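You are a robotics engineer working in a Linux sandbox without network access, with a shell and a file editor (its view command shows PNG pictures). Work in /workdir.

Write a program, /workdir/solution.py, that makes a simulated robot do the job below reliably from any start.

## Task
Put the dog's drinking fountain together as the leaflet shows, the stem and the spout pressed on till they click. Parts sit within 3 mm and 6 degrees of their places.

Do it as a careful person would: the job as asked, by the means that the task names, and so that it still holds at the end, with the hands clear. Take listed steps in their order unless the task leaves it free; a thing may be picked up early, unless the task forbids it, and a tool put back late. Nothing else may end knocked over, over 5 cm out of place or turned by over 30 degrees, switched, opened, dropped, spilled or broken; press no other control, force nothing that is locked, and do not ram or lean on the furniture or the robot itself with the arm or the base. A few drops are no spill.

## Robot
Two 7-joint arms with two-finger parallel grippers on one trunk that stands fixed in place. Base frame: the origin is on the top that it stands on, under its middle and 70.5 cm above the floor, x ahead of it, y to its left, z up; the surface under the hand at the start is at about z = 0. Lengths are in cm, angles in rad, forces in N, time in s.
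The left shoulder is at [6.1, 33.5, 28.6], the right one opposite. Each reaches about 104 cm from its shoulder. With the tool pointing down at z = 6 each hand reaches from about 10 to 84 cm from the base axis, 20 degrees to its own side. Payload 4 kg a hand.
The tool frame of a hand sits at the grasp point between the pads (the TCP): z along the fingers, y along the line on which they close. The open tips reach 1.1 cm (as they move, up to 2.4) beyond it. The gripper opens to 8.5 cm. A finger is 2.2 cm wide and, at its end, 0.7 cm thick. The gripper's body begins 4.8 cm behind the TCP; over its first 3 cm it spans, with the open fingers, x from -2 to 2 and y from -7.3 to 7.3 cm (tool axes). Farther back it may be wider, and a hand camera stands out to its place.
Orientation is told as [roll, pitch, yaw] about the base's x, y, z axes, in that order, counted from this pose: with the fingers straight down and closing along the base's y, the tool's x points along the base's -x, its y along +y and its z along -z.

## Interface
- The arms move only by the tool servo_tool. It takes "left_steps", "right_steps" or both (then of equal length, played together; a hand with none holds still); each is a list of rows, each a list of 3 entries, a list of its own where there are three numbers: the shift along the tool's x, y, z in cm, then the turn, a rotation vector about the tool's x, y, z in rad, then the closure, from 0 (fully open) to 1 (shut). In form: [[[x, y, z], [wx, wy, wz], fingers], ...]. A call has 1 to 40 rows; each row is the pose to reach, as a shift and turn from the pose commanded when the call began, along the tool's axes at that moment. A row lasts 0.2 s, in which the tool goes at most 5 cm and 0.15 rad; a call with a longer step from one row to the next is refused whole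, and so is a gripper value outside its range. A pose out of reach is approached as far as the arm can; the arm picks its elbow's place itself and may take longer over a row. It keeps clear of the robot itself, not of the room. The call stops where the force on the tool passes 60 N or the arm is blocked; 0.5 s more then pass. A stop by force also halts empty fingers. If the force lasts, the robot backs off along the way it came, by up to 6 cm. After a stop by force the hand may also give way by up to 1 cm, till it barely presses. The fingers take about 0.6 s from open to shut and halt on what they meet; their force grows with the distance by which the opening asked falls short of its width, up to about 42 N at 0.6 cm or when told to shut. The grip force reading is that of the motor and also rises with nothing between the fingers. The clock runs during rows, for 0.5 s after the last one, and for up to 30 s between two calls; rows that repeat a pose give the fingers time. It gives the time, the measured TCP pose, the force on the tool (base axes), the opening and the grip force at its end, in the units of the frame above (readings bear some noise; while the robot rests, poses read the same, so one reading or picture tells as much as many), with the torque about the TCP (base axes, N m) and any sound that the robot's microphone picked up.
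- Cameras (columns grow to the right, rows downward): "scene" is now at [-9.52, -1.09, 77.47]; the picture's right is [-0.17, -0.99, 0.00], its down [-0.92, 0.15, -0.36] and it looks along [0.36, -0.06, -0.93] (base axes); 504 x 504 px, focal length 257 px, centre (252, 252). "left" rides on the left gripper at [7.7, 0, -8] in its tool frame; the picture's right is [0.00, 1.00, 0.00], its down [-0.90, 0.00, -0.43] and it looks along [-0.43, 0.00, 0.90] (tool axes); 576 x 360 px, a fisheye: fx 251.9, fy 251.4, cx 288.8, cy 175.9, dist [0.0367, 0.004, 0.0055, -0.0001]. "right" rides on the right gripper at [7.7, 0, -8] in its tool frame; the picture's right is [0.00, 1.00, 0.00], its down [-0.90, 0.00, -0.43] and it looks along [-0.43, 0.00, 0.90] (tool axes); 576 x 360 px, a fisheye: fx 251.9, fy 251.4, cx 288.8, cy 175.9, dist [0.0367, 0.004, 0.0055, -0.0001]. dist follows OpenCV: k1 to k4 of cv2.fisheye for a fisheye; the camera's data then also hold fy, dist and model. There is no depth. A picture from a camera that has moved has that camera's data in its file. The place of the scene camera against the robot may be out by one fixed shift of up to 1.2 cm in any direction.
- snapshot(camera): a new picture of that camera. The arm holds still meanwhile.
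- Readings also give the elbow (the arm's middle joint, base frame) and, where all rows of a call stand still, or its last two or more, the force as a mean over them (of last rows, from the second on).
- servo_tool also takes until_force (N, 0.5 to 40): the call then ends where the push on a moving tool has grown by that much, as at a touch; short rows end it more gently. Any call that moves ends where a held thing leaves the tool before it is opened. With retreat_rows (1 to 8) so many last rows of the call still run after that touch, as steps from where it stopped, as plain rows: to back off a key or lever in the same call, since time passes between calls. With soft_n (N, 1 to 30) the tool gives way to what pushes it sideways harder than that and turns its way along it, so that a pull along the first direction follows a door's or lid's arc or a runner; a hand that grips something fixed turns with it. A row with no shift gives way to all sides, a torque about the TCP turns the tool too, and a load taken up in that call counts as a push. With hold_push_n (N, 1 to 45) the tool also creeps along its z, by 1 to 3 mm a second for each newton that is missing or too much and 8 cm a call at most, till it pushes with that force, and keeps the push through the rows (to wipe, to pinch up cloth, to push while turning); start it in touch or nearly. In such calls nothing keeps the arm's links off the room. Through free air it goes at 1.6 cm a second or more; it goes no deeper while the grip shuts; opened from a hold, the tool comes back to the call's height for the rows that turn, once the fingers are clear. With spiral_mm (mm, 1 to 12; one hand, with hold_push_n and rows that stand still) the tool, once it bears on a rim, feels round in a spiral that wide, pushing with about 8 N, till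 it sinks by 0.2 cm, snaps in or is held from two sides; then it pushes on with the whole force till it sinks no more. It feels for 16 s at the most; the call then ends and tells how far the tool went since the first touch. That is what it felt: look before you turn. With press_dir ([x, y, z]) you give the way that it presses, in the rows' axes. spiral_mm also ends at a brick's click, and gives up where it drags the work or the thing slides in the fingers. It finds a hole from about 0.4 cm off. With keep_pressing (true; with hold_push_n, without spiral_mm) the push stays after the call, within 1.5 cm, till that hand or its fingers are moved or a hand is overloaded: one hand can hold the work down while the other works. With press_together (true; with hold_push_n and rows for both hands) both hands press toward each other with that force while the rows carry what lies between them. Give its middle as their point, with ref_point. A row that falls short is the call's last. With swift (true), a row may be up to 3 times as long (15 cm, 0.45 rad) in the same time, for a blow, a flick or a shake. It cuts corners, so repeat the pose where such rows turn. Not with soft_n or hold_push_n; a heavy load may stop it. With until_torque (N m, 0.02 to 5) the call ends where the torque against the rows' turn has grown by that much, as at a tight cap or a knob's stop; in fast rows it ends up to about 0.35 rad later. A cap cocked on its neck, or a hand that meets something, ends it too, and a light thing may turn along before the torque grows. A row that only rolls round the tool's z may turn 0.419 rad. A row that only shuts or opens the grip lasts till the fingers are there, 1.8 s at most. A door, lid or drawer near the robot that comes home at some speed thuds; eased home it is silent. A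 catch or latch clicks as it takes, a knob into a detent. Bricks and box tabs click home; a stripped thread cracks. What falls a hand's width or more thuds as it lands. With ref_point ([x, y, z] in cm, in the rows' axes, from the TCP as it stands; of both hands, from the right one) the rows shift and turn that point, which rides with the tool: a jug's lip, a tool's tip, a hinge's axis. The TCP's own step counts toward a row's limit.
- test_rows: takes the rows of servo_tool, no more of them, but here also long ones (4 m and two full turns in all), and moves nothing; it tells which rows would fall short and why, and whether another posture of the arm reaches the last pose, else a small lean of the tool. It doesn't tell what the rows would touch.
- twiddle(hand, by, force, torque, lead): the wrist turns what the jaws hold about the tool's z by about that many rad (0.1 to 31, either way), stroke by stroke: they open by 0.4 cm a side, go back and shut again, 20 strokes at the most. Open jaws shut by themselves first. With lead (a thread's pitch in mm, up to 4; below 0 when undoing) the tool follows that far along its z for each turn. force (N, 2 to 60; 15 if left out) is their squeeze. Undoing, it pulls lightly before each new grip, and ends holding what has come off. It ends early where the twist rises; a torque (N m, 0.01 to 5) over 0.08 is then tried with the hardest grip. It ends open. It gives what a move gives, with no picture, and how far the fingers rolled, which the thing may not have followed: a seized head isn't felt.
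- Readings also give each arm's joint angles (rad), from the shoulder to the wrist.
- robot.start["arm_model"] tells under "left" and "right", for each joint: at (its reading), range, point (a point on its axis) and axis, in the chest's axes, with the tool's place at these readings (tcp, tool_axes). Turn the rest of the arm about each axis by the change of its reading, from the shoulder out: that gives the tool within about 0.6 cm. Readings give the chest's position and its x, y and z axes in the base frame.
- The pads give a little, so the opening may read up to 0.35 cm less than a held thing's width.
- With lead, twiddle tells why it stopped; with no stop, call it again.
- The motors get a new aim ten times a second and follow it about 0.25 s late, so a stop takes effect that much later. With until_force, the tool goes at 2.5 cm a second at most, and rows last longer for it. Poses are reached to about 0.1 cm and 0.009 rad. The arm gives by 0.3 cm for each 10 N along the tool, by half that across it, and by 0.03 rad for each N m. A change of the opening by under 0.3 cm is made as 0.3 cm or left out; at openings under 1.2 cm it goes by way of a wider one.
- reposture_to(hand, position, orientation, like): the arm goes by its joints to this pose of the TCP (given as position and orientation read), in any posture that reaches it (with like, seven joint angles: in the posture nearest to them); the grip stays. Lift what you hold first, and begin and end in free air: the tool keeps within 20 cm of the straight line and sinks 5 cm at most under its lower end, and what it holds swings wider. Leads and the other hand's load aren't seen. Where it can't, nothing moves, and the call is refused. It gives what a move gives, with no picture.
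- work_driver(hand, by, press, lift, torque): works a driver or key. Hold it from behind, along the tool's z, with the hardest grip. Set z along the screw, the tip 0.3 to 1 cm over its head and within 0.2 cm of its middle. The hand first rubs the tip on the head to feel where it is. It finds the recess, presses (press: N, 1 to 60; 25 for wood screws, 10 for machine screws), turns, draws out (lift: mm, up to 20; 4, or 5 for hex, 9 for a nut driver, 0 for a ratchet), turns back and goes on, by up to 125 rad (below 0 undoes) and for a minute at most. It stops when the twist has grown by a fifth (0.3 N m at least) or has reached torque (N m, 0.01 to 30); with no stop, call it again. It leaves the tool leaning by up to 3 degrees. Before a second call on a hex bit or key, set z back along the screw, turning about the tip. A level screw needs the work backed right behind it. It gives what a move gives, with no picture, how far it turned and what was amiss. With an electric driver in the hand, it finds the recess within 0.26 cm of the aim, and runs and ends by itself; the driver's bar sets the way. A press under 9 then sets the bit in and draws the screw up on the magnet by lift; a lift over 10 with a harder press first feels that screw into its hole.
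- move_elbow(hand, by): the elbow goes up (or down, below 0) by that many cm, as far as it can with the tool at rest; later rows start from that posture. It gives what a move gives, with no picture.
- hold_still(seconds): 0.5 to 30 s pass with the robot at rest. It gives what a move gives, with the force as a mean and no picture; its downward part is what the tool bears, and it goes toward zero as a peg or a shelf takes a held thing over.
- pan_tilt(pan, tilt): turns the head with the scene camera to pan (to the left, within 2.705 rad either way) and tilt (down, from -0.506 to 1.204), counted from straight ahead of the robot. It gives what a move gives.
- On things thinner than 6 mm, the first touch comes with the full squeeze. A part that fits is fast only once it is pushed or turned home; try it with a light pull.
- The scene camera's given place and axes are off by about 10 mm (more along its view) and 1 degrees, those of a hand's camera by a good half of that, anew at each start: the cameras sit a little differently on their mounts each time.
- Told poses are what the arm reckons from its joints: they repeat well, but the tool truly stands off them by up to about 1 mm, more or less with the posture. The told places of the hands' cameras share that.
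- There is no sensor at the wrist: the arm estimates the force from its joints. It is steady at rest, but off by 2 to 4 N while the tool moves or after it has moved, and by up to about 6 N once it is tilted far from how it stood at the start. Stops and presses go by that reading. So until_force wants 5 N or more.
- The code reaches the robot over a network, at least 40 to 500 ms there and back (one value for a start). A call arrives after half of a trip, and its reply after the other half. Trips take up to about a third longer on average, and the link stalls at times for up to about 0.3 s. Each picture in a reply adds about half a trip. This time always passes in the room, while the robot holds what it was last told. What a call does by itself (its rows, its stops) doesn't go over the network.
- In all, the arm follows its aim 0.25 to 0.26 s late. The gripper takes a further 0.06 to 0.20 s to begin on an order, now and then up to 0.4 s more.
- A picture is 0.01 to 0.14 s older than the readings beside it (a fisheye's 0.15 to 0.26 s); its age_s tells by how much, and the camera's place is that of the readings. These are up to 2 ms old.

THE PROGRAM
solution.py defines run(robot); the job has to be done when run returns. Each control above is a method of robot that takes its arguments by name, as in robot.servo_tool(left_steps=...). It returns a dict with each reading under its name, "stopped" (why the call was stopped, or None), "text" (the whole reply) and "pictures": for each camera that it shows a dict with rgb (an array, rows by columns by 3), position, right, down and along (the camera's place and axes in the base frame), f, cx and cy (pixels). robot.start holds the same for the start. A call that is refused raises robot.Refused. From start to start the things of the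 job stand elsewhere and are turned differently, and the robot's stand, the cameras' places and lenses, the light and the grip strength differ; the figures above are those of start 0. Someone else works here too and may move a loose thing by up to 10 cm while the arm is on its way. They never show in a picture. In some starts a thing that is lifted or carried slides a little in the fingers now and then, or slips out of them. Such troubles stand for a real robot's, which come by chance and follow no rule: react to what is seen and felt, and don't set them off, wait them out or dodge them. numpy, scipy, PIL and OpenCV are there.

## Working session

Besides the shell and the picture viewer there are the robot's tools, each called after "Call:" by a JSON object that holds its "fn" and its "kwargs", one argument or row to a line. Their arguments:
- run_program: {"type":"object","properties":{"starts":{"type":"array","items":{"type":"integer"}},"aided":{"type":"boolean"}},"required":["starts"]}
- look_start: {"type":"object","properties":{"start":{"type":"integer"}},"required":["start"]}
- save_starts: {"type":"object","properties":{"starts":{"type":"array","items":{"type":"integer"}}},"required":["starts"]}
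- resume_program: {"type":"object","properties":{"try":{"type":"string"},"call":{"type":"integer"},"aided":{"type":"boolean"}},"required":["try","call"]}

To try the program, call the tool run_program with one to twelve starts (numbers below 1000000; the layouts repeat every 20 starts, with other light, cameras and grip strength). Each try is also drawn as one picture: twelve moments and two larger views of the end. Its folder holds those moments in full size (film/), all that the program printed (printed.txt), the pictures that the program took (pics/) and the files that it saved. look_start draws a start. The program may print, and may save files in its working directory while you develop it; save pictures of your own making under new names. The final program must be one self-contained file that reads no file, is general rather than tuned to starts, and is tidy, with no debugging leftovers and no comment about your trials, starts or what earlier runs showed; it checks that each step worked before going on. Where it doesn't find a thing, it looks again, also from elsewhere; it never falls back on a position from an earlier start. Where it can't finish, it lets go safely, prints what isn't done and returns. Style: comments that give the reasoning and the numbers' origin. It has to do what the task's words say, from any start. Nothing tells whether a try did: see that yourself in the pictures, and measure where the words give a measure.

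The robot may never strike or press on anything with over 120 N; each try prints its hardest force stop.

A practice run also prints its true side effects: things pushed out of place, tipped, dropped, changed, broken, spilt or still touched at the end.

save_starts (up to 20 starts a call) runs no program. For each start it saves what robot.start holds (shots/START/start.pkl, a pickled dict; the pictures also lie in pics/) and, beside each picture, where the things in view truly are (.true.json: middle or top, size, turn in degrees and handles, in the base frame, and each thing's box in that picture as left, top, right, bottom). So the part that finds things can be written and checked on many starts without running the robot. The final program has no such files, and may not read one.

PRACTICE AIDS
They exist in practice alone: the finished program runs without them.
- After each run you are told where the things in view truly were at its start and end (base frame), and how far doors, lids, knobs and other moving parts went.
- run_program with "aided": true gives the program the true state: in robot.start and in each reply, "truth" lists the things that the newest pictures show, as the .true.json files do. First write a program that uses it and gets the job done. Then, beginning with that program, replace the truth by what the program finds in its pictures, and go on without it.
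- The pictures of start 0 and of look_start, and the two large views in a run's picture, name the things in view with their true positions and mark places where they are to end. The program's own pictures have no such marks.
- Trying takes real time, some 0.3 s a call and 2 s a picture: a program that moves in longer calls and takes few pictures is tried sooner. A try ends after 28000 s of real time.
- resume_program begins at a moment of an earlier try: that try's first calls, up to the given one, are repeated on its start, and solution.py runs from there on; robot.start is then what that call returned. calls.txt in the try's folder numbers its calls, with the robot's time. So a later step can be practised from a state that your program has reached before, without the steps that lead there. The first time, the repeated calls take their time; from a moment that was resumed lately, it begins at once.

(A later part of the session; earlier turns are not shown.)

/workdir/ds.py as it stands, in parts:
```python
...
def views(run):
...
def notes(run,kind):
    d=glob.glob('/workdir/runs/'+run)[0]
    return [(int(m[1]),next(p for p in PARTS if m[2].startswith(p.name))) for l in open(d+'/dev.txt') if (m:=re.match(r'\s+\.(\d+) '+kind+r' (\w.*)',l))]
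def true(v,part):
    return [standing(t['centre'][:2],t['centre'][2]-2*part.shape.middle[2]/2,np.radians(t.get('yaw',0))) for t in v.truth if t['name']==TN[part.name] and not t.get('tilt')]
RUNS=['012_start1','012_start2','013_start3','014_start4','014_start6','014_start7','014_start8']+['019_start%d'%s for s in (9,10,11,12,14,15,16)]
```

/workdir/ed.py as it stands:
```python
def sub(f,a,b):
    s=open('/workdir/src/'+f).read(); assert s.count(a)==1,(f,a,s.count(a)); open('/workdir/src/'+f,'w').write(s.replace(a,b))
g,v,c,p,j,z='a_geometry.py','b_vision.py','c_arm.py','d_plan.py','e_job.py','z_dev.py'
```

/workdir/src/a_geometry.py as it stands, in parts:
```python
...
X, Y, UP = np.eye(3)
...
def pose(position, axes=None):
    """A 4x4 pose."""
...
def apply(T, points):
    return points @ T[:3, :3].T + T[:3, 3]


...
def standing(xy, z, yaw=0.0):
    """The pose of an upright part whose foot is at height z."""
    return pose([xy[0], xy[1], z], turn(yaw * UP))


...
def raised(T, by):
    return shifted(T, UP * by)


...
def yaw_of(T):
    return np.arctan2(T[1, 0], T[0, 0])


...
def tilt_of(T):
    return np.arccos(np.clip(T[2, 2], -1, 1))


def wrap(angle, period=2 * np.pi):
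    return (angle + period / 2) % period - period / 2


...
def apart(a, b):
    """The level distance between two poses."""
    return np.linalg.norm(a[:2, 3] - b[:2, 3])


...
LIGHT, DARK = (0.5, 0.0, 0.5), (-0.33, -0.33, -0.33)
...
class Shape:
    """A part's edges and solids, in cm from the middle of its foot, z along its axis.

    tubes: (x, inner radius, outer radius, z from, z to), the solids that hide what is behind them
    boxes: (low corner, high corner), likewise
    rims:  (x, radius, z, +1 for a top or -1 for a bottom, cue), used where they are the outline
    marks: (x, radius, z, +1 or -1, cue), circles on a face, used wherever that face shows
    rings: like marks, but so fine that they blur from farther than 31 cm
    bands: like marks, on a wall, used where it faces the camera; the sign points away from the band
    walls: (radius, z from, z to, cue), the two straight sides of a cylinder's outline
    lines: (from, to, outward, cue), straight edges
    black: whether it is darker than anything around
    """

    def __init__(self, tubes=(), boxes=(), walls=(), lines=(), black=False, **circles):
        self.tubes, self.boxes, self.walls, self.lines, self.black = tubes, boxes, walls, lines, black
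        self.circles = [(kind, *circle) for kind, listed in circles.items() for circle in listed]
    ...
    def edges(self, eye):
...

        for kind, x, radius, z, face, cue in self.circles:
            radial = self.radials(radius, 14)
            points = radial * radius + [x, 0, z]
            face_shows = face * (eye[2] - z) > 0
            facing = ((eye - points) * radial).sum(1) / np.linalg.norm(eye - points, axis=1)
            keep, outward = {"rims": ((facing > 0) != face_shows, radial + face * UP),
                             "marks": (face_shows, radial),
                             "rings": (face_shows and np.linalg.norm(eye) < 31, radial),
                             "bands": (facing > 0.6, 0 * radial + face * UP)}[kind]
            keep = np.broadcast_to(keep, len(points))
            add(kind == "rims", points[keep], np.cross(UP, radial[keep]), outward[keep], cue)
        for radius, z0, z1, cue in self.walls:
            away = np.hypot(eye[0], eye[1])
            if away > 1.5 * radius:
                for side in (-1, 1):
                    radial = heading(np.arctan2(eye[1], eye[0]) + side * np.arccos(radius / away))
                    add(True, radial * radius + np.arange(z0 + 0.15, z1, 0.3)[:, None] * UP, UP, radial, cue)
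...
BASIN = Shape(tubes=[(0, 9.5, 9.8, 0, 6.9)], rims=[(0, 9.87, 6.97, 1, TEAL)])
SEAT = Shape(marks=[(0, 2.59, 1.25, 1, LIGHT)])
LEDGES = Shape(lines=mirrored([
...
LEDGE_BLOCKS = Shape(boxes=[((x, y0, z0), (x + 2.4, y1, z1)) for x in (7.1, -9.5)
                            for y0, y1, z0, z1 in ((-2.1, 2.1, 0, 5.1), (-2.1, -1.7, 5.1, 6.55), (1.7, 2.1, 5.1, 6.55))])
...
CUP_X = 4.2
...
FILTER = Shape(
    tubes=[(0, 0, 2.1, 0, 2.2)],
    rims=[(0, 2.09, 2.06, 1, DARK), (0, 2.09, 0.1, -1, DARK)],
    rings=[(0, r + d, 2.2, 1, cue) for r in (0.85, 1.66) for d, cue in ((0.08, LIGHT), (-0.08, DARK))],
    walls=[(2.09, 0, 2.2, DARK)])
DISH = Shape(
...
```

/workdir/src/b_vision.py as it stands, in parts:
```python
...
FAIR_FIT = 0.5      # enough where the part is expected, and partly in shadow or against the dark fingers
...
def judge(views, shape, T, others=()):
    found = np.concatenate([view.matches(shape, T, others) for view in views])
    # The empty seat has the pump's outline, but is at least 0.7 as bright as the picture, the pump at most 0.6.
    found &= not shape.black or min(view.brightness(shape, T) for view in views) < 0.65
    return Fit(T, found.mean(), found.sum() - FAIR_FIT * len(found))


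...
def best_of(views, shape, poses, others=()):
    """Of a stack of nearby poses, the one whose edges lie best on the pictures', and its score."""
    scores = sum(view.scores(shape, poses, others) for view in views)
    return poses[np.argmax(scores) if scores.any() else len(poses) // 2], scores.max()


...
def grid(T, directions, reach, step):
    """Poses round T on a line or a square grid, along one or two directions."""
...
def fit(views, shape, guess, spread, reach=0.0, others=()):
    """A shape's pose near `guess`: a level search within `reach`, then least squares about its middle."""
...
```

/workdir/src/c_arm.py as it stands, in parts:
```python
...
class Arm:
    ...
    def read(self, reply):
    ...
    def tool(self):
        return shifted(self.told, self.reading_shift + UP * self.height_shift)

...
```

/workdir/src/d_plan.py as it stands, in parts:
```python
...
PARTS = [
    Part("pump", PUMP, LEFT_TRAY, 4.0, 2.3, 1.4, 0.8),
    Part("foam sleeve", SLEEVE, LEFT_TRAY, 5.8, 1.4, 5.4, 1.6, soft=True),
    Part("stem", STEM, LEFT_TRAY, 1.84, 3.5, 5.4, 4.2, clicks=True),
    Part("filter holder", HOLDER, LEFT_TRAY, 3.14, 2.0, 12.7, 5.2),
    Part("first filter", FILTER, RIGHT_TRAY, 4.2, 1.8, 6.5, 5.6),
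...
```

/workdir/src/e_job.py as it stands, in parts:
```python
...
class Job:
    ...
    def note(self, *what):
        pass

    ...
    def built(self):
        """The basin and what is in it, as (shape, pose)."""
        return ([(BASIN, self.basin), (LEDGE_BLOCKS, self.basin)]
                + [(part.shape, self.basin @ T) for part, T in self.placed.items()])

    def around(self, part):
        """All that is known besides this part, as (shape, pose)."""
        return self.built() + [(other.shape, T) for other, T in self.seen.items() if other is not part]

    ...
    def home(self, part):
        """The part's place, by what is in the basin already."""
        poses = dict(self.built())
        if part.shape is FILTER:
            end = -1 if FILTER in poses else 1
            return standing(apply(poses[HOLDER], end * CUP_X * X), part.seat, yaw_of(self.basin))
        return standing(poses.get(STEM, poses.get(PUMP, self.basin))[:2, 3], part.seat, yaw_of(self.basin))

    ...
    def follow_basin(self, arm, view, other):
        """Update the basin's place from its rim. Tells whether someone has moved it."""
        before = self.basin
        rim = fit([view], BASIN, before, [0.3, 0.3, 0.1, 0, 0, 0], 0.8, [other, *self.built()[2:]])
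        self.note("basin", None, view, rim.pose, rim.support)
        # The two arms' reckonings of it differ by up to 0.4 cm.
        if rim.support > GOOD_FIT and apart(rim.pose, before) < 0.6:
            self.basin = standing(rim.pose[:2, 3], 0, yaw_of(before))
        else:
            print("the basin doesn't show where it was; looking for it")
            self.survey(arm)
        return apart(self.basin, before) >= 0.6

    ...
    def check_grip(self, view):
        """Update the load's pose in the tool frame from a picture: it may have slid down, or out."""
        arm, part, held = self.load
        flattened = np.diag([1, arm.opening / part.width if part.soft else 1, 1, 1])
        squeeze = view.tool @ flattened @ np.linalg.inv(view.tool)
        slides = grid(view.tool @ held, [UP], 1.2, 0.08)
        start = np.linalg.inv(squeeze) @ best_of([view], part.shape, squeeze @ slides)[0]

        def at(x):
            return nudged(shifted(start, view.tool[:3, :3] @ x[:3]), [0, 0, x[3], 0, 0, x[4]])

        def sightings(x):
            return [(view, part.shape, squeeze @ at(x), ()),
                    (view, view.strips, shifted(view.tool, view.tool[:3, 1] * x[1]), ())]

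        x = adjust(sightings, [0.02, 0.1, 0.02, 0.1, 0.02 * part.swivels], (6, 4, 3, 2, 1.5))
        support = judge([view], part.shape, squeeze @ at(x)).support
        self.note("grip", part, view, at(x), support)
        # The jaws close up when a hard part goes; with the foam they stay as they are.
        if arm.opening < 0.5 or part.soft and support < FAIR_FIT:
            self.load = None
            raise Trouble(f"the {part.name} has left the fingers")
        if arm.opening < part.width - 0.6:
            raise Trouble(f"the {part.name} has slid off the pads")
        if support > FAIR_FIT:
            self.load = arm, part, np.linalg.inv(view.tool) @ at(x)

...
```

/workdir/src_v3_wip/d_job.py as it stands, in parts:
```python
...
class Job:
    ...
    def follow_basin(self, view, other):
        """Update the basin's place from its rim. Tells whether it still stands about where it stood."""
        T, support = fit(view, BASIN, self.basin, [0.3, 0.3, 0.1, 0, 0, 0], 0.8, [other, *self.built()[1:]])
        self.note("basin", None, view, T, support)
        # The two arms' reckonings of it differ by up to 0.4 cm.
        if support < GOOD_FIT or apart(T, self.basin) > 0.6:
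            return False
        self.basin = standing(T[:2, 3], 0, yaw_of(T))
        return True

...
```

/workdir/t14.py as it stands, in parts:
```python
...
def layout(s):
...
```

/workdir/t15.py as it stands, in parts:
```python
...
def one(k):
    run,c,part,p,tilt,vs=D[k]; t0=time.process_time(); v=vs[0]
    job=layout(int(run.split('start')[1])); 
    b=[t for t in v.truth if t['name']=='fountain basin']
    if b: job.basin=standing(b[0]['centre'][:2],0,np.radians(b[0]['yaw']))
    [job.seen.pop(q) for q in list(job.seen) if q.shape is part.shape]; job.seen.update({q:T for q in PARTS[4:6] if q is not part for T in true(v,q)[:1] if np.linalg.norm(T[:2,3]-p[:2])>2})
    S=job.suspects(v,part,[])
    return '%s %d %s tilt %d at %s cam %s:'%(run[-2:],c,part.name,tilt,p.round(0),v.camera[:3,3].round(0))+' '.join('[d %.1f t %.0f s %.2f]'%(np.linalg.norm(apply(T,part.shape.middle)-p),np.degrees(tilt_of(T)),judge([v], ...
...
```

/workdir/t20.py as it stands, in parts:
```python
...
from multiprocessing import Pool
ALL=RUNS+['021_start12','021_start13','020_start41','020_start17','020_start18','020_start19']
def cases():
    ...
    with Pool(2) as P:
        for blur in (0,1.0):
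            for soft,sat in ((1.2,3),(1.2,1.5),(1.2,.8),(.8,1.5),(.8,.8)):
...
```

View /workdir/v/a.png

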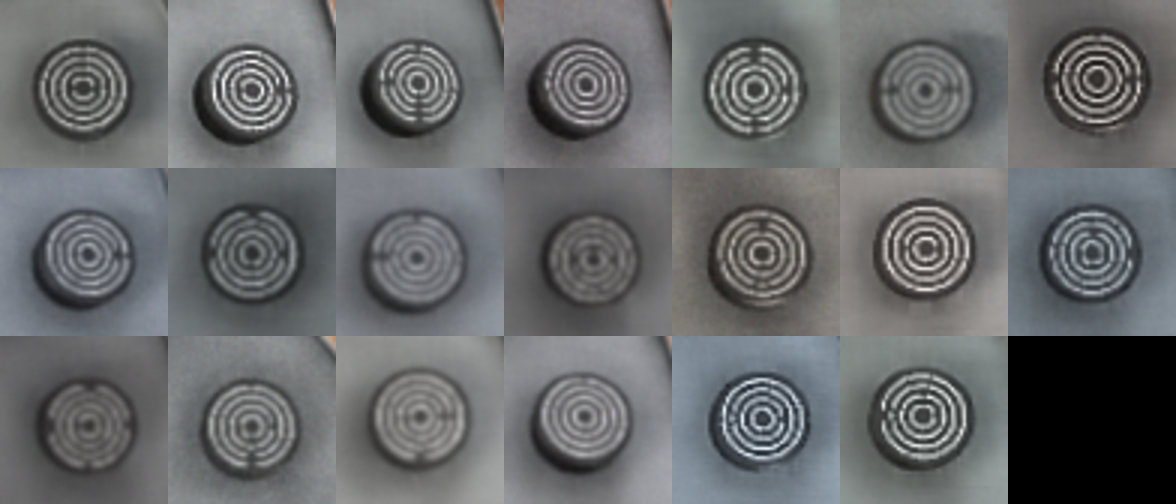

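```bash
cd /workdir && python3 - <<'E'
from ed import *
sub(g,'''    rings=[(0, r + d, 2.2, 1, cue) for r in (0.85, 1.66) for d, cue in ((0.08, LIGHT), (-0.08, DARK))],
''','''    marks=[(0, 1.75, 2.2, 1, LIGHT), (0, 0.33, 2.2, 1, DARK)],
''')
sub(g,'''    rings: like marks, but so fine that they blur from farther than 31 cm
''','')
sub(g,'''                             "rings": (face_shows and np.linalg.norm(eye) < 31, radial),
''','')
E
sed -i 's/for soft,sat in .*/for soft,sat in ((1.2,3),):/; s/for blur in (0,1.0)/for blur in (0,1.0,1.5)/' t20.py; OMP_NUM_THREADS=1 python3 t20.py
cat > t22.py <<'E'
from ds import *
part=PARTS[4]
for kind in ('above','pregrip','grip','check'):
    E=[]
    for run in RUNS:
        V=views(run); ks=sorted(V)
        for c,p in notes(run,kind):
            if p.shape is FILTER:
                v=V[c]; Ts=true(v,p)
                if not Ts: continue
                T=min(Ts,key=lambda T:np.linalg.norm(T[:3,3]-v.tool[:3,3]+[0,0,0]) if kind!='check' else apart(T,v.camera))
                f=fit([v],FILTER,T,[.5,.5,0,0,0,0],.3)
                b=[t for t in v.truth if t['name']=='fountain basin']
                e=[*(f.pose-T)[:2,3],f.support]
                if kind=='check':
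                    f2=fit([v,V[ks[ks.index(c)-1]]],FILTER,T,[.4]*3+[.08]*3); e+=[(f2.pose-T)[2,3],np.degrees(tilt_of(f2.pose)),f2.support]
                E.append(e)
    E=np.array(E); print(kind,len(E),'mean',E.mean(0),'sd',E.std(0),'min',E.min(0),'max',E.max(0))
E
python3 t22.py
```

```text
0 1.2 3 pump 24/24/24 sleeve 40/40/40 stem 36/36/36 spout 36/36/36 filter 74/74/74 dish 40/40/40
1.0 1.2 3 pump 24/24/24 sleeve 40/40/40 stem 36/36/36 spout 36/36/36 filter 74/74/74 dish 40/40/40
1.5 1.2 3 pump 23/24/24 sleeve 40/40/40 stem 36/36/36 spout 36/36/36 filter 59/73/74 dish 40/40/40
above 23 mean [ 0.067 -0.014  0.987] sd [0.115 0.107 0.026] min [-0.165 -0.181  0.925] max [0.32  0.158 1.   ]Traceback (most recent call last):
  File "/workdir/t22.py", line 9, in <module>
    v=V[c]; Ts=true(v,p)
      ~^^^
KeyError: 121
```

```bash
cd /workdir && sed -i 's/if p.shape is FILTER:/if p.shape is FILTER and c in V:/' t22.py && python3 t22.py
```

```text
above 23 mean [ 0.067 -0.014  0.987] sd [0.115 0.107 0.026] min [-0.165 -0.181  0.925] max [0.32  0.158 1.   ]
pregrip 22 mean [ 0.036 -0.009  0.985] sd [0.091 0.101 0.031] min [-0.132 -0.163  0.858] max [0.151 0.148 1.   ]
grip 78 mean [ 0.047 -0.013  0.897] sd [0.115 0.097 0.187] min [-0.286 -0.22   0.   ] max [0.217 0.234 0.991]
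check 26 mean [ 0.078 -0.017  0.732 -0.036  3.165  0.777] sd [0.123 0.113 0.055 0.056 0.879 0.038] min [-0.214 -0.185  0.642 -0.182  1.388  0.697] max [0.266 0.228 0.85  0.065 4.906 0.874]
```

```bash
cd /workdir && cat > t23.py <<'E'
"""at-home fits with two views"""
from ds import *
from t14 import layout
from multiprocessing import Pool
def one(run):
    V=views(run); job=layout(int(run.split('start')[1])); job.seen={}
    ks=sorted(V); out=[]
    ch=notes(run,'check') or [(c,p) for c,p in notes(run,'close') if c in V and any(T[2,3]>.7 and apart(T,V[c].camera)<3 for T in true(V[c],p))]
    for c,part in ch:
        vs=[V[c],V[ks[ks.index(c)-1]]]
        b=[t for t in vs[0].truth if t['name']=='fountain basin'][0]; job.basin=standing(b['centre'][:2],0,wrap(np.radians(b['yaw'])+np.pi/2,np.pi)-np.pi/2)
        job.basin=standing(fit(vs[:1],BASIN,job.basin,[.3,.3,.1,0,0,0],0,job.built()[2:]).pose[:2,3],0,yaw_of(job.basin))
        H=job.home(part)
        if part.shape is FILTER: H=min((standing(apply(job.basin,e*CUP_X*X),part.seat) for e in (1,-1)),key=lambda T:apart(T,vs[0].camera))
        f=fit(vs,part.shape,H,[.4]*3+[.08]*3,1.0,job.around(part))
        out.append((part.name,[f.support,apart(f.pose,H),f.pose[2,3]-part.seat,np.degrees(tilt_of(f.pose))])); job.placed[part]=np.linalg.inv(job.basin)@H
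    return out
cv2.setNumThreads(1); np.set_printoptions(precision=2)
with Pool(2) as P: R=sum(P.map(one,RUNS+['021_start12','021_start13']),[])
for n in dict(R):
    E=np.array([e for m,e in R if m==n]); print('%-14s'%n,len(E),'sup,xy,z,tilt mean',E.mean(0),'min',E.min(0),'max',E.max(0))
E
OMP_NUM_THREADS=1 python3 t23.py
```

```text
pump           16 sup,xy,z,tilt mean [ 0.76  0.17 -0.03  2.79] min [ 0.63  0.02 -0.15  0.77] max [0.86 0.28 0.13 4.59]
foam sleeve    16 sup,xy,z,tilt mean [0.94 0.07 0.01 1.45] min [ 0.8   0.02 -0.21  0.41] max [1.   0.19 0.09 3.38]
stem           16 sup,xy,z,tilt mean [0.96 0.08 0.01 0.36] min [ 0.94  0.03 -0.07  0.13] max [0.98 0.11 0.1  0.63]
filter holder  16 sup,xy,z,tilt mean [0.82 0.09 0.01 0.35] min [ 0.7   0.01 -0.1   0.12] max [0.85 0.24 0.08 0.79]
first filter   15 sup,xy,z,tilt mean [ 0.8   0.14 -0.04  1.73] min [ 0.75  0.02 -0.12  0.59] max [0.89 0.35 0.05 2.88]
second filter  15 sup,xy,z,tilt mean [ 0.83  0.13 -0.07  1.46] min [ 0.77  0.06 -0.2   0.36] max [0.87 0.27 0.03 2.82]
dish           15 sup,xy,z,tilt mean [ 0.9   0.09 -0.06  0.29] min [ 0.83  0.03 -0.21  0.08] max [0.95 0.16 0.11 0.69]
spout          15 sup,xy,z,tilt mean [0.99 0.07 0.03 0.38] min [ 0.97  0.02 -0.02  0.05] max [1.   0.11 0.13 0.86]
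```

```bash
cd /workdir && python3 - <<'E'
from ed import *
sub(g,"SEAT = Shape(marks=","SEAT = Shape(tubes=[(0, 2.0, 2.6, 0, 1.25)], marks=")
sub(j,'''        return ([(BASIN, self.basin), (LEDGE_BLOCKS, self.basin)]
''','''        return ([(shape, self.basin) for shape in (BASIN, SEAT, LEDGE_BLOCKS)]
''')
sub(j,"[other, *self.built()[2:]]","[other, *self.built()[1:]]")
sub(j,'''        slides = grid(view.tool @ held, [UP], 1.2, 0.08)
        start = np.linalg.inv(squeeze) @ best_of([view], part.shape, squeeze @ slides)[0]

        def at(x):''','''
        def support(T):
            return judge([view], part.shape, squeeze @ T).support

        # Slides are rare and go straight down, so a long one needs a clearly better fit.
        slide = max(np.arange(-1.2, 0.7, 0.1), key=lambda by: support(raised(view.tool @ held, by)) - 0.15 * abs(by))
        start = raised(view.tool @ held, slide)

        def at(x):''')
sub(j,'''[0.02, 0.1, 0.02, 0.1, 0.02 * part.swivels], (6, 4, 3, 2, 1.5))
        support = judge([view], part.shape, squeeze @ at(x)).support
        self.note("grip", part, view, at(x), support)
''','''[0.02, 0.1, 0.02, 0.05, 0.02 * part.swivels])
        shows = support(at(x)) > FAIR_FIT
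        self.note("grip", part, view, at(x), support(at(x)))
''')
sub(j,"part.soft and support < FAIR_FIT:","part.soft and not shows:")
sub(j,"        if support > FAIR_FIT:\n            self.load","        if shows:\n            self.load")
s=open('src/'+j).read().replace('slide = max(np','slid = max(np').replace('held, slide)','held, slid)'); open('src/'+j,'w').write(s)
E
OMP_NUM_THREADS=1 python3 t23.py | head -2; cat held.py | head -30
```

```text
pump           16 sup,xy,z,tilt mean [ 0.79  0.12 -0.03  2.27] min [ 0.72  0.02 -0.21  0.57] max [0.88 0.33 0.1  4.9 ]
foam sleeve    16 sup,xy,z,tilt mean [0.94 0.07 0.01 1.45] min [ 0.8   0.02 -0.21  0.41] max [1.   0.19 0.09 3.38]
"""truth of held parts in the tool frame, per picture"""
import pickle,sys,glob,numpy as np
from scipy.spatial.transform import Rotation as R
N=['fountain pump','foam sleeve','riser stem','filter holder','carbon filter','drinking dish','fountain spout']
for d in sorted(sum((glob.glob('runs/'+a+'*') for a in sys.argv[1:]),[])):
    L=pickle.load(open(d+'/log.pkl','rb')); last=L[0][2]; first={}; out=[]
    for i,(n,kw,r) in enumerate(L):
        if 'left_width' in r: last=r
        if r.get('stopped') and 'left the tool' in r['stopped']: out.append('#%d LEFT w=%s'%(i,(r['left_width'],r['right_width'])))
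        if 'thud' in r.get('text',''): out.append('#%d thud'%i)
        if n!='snapshot': continue
        s=kw['camera']
        if last[s+'_grip_force']<0.8 or last[s+'_width']>6: first.pop(s,None); continue
        A=R.from_euler('xyz',last[s+'_orientation']).as_matrix()@np.diag([-1,1,-1]); p=np.array(last[s+'_position'])
        c=[(np.linalg.norm(t['centre']-p),t) for t in r.get('truth',[]) if t['name'] in N]
        if not c: continue
        if s in first: c=[x for x in c if x[1]['name']==first[s][0]] or c
        dist,t=min(c,key=lambda x:x[0])
        if dist>4 and s not in first: continue
        q=A.T@(t['centre']-p)
        if s not in first: first[s]=(t['name'],q); continue
        dq=q-first[s][1]
        if np.linalg.norm(dq)>0.25 or t['tilt']>1: out.append('#%d %s d=%s tilt %s w%.2f'%(i,t['name'][-6:],dq.round(2),t['tilt'],last[s+'_width']))
    print(d[5:],*out,sep='\n    ')
```

```bash
cd /workdir && ls && wc -l src/* && cat build.sh && cat ed.py && cat sm.sh && ls runs | tail -5
```

```text
build.sh
camstat.py
corr_left.npy
corr_right.npy
dev.py
ds.py
ed.py
geo1.py
geo2.py
geo3.py
geo4.py
geo5.py
geo6.py
geo7.py
held.py
lib0.py
lib1.py
mont.py
pic.py
pics
rp.py
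runs
shots
sm.sh
solution.py
src
src_v1
src_v2
src_v3_wip
start0
sw.py
t1.py
t10.py
t11.py
t12.py
t13.py
t14.py
t15.py
t16.py
t17.py
t18.py
t19.py
t2.py
t20.py
t21.py
t22.py
t23.py
t3.py
t4.py
t5.py
t6.py
t7.py
t8.py
t9.py
v
vis0.py
  273 src/a_geometry.py
  248 src/b_vision.py
  204 src/c_arm.py
  121 src/d_plan.py
  545 src/e_job.py
    6 src/head.py
   57 src/z_dev.py
 1454 total
#!/bin/bash
cd /workdir
python3 - "$@" <<'PY'
import sys
parts=[open('src/'+f).read().strip('\n') for f in ('head.py','a_geometry.py','b_vision.py','c_arm.py','d_plan.py','e_job.py')]
s='\n\n\n'.join(parts)+'\n'
if len(sys.argv)>1 and sys.argv[1]=='dev': s+=open('src/z_dev.py').read()
open('solution.py','w').write(s)
PY
def sub(f,a,b):
    s=open('/workdir/src/'+f).read(); assert s.count(a)==1,(f,a,s.count(a)); open('/workdir/src/'+f,'w').write(s.replace(a,b))
g,v,c,p,j,z='a_geometry.py','b_vision.py','c_arm.py','d_plan.py','e_job.py','z_dev.py'
#!/bin/bash
# short summary of runs
for d in $(ls -d runs/$1*); do echo "== $d"; grep -v "^  \.[0-9]* \|repost\|pressed\|heard: snap" $d/dev.txt | cut -c1-190 | head -${2:-14}; done
020_start18
020_start19
020_start41
021_start12
021_start13
```

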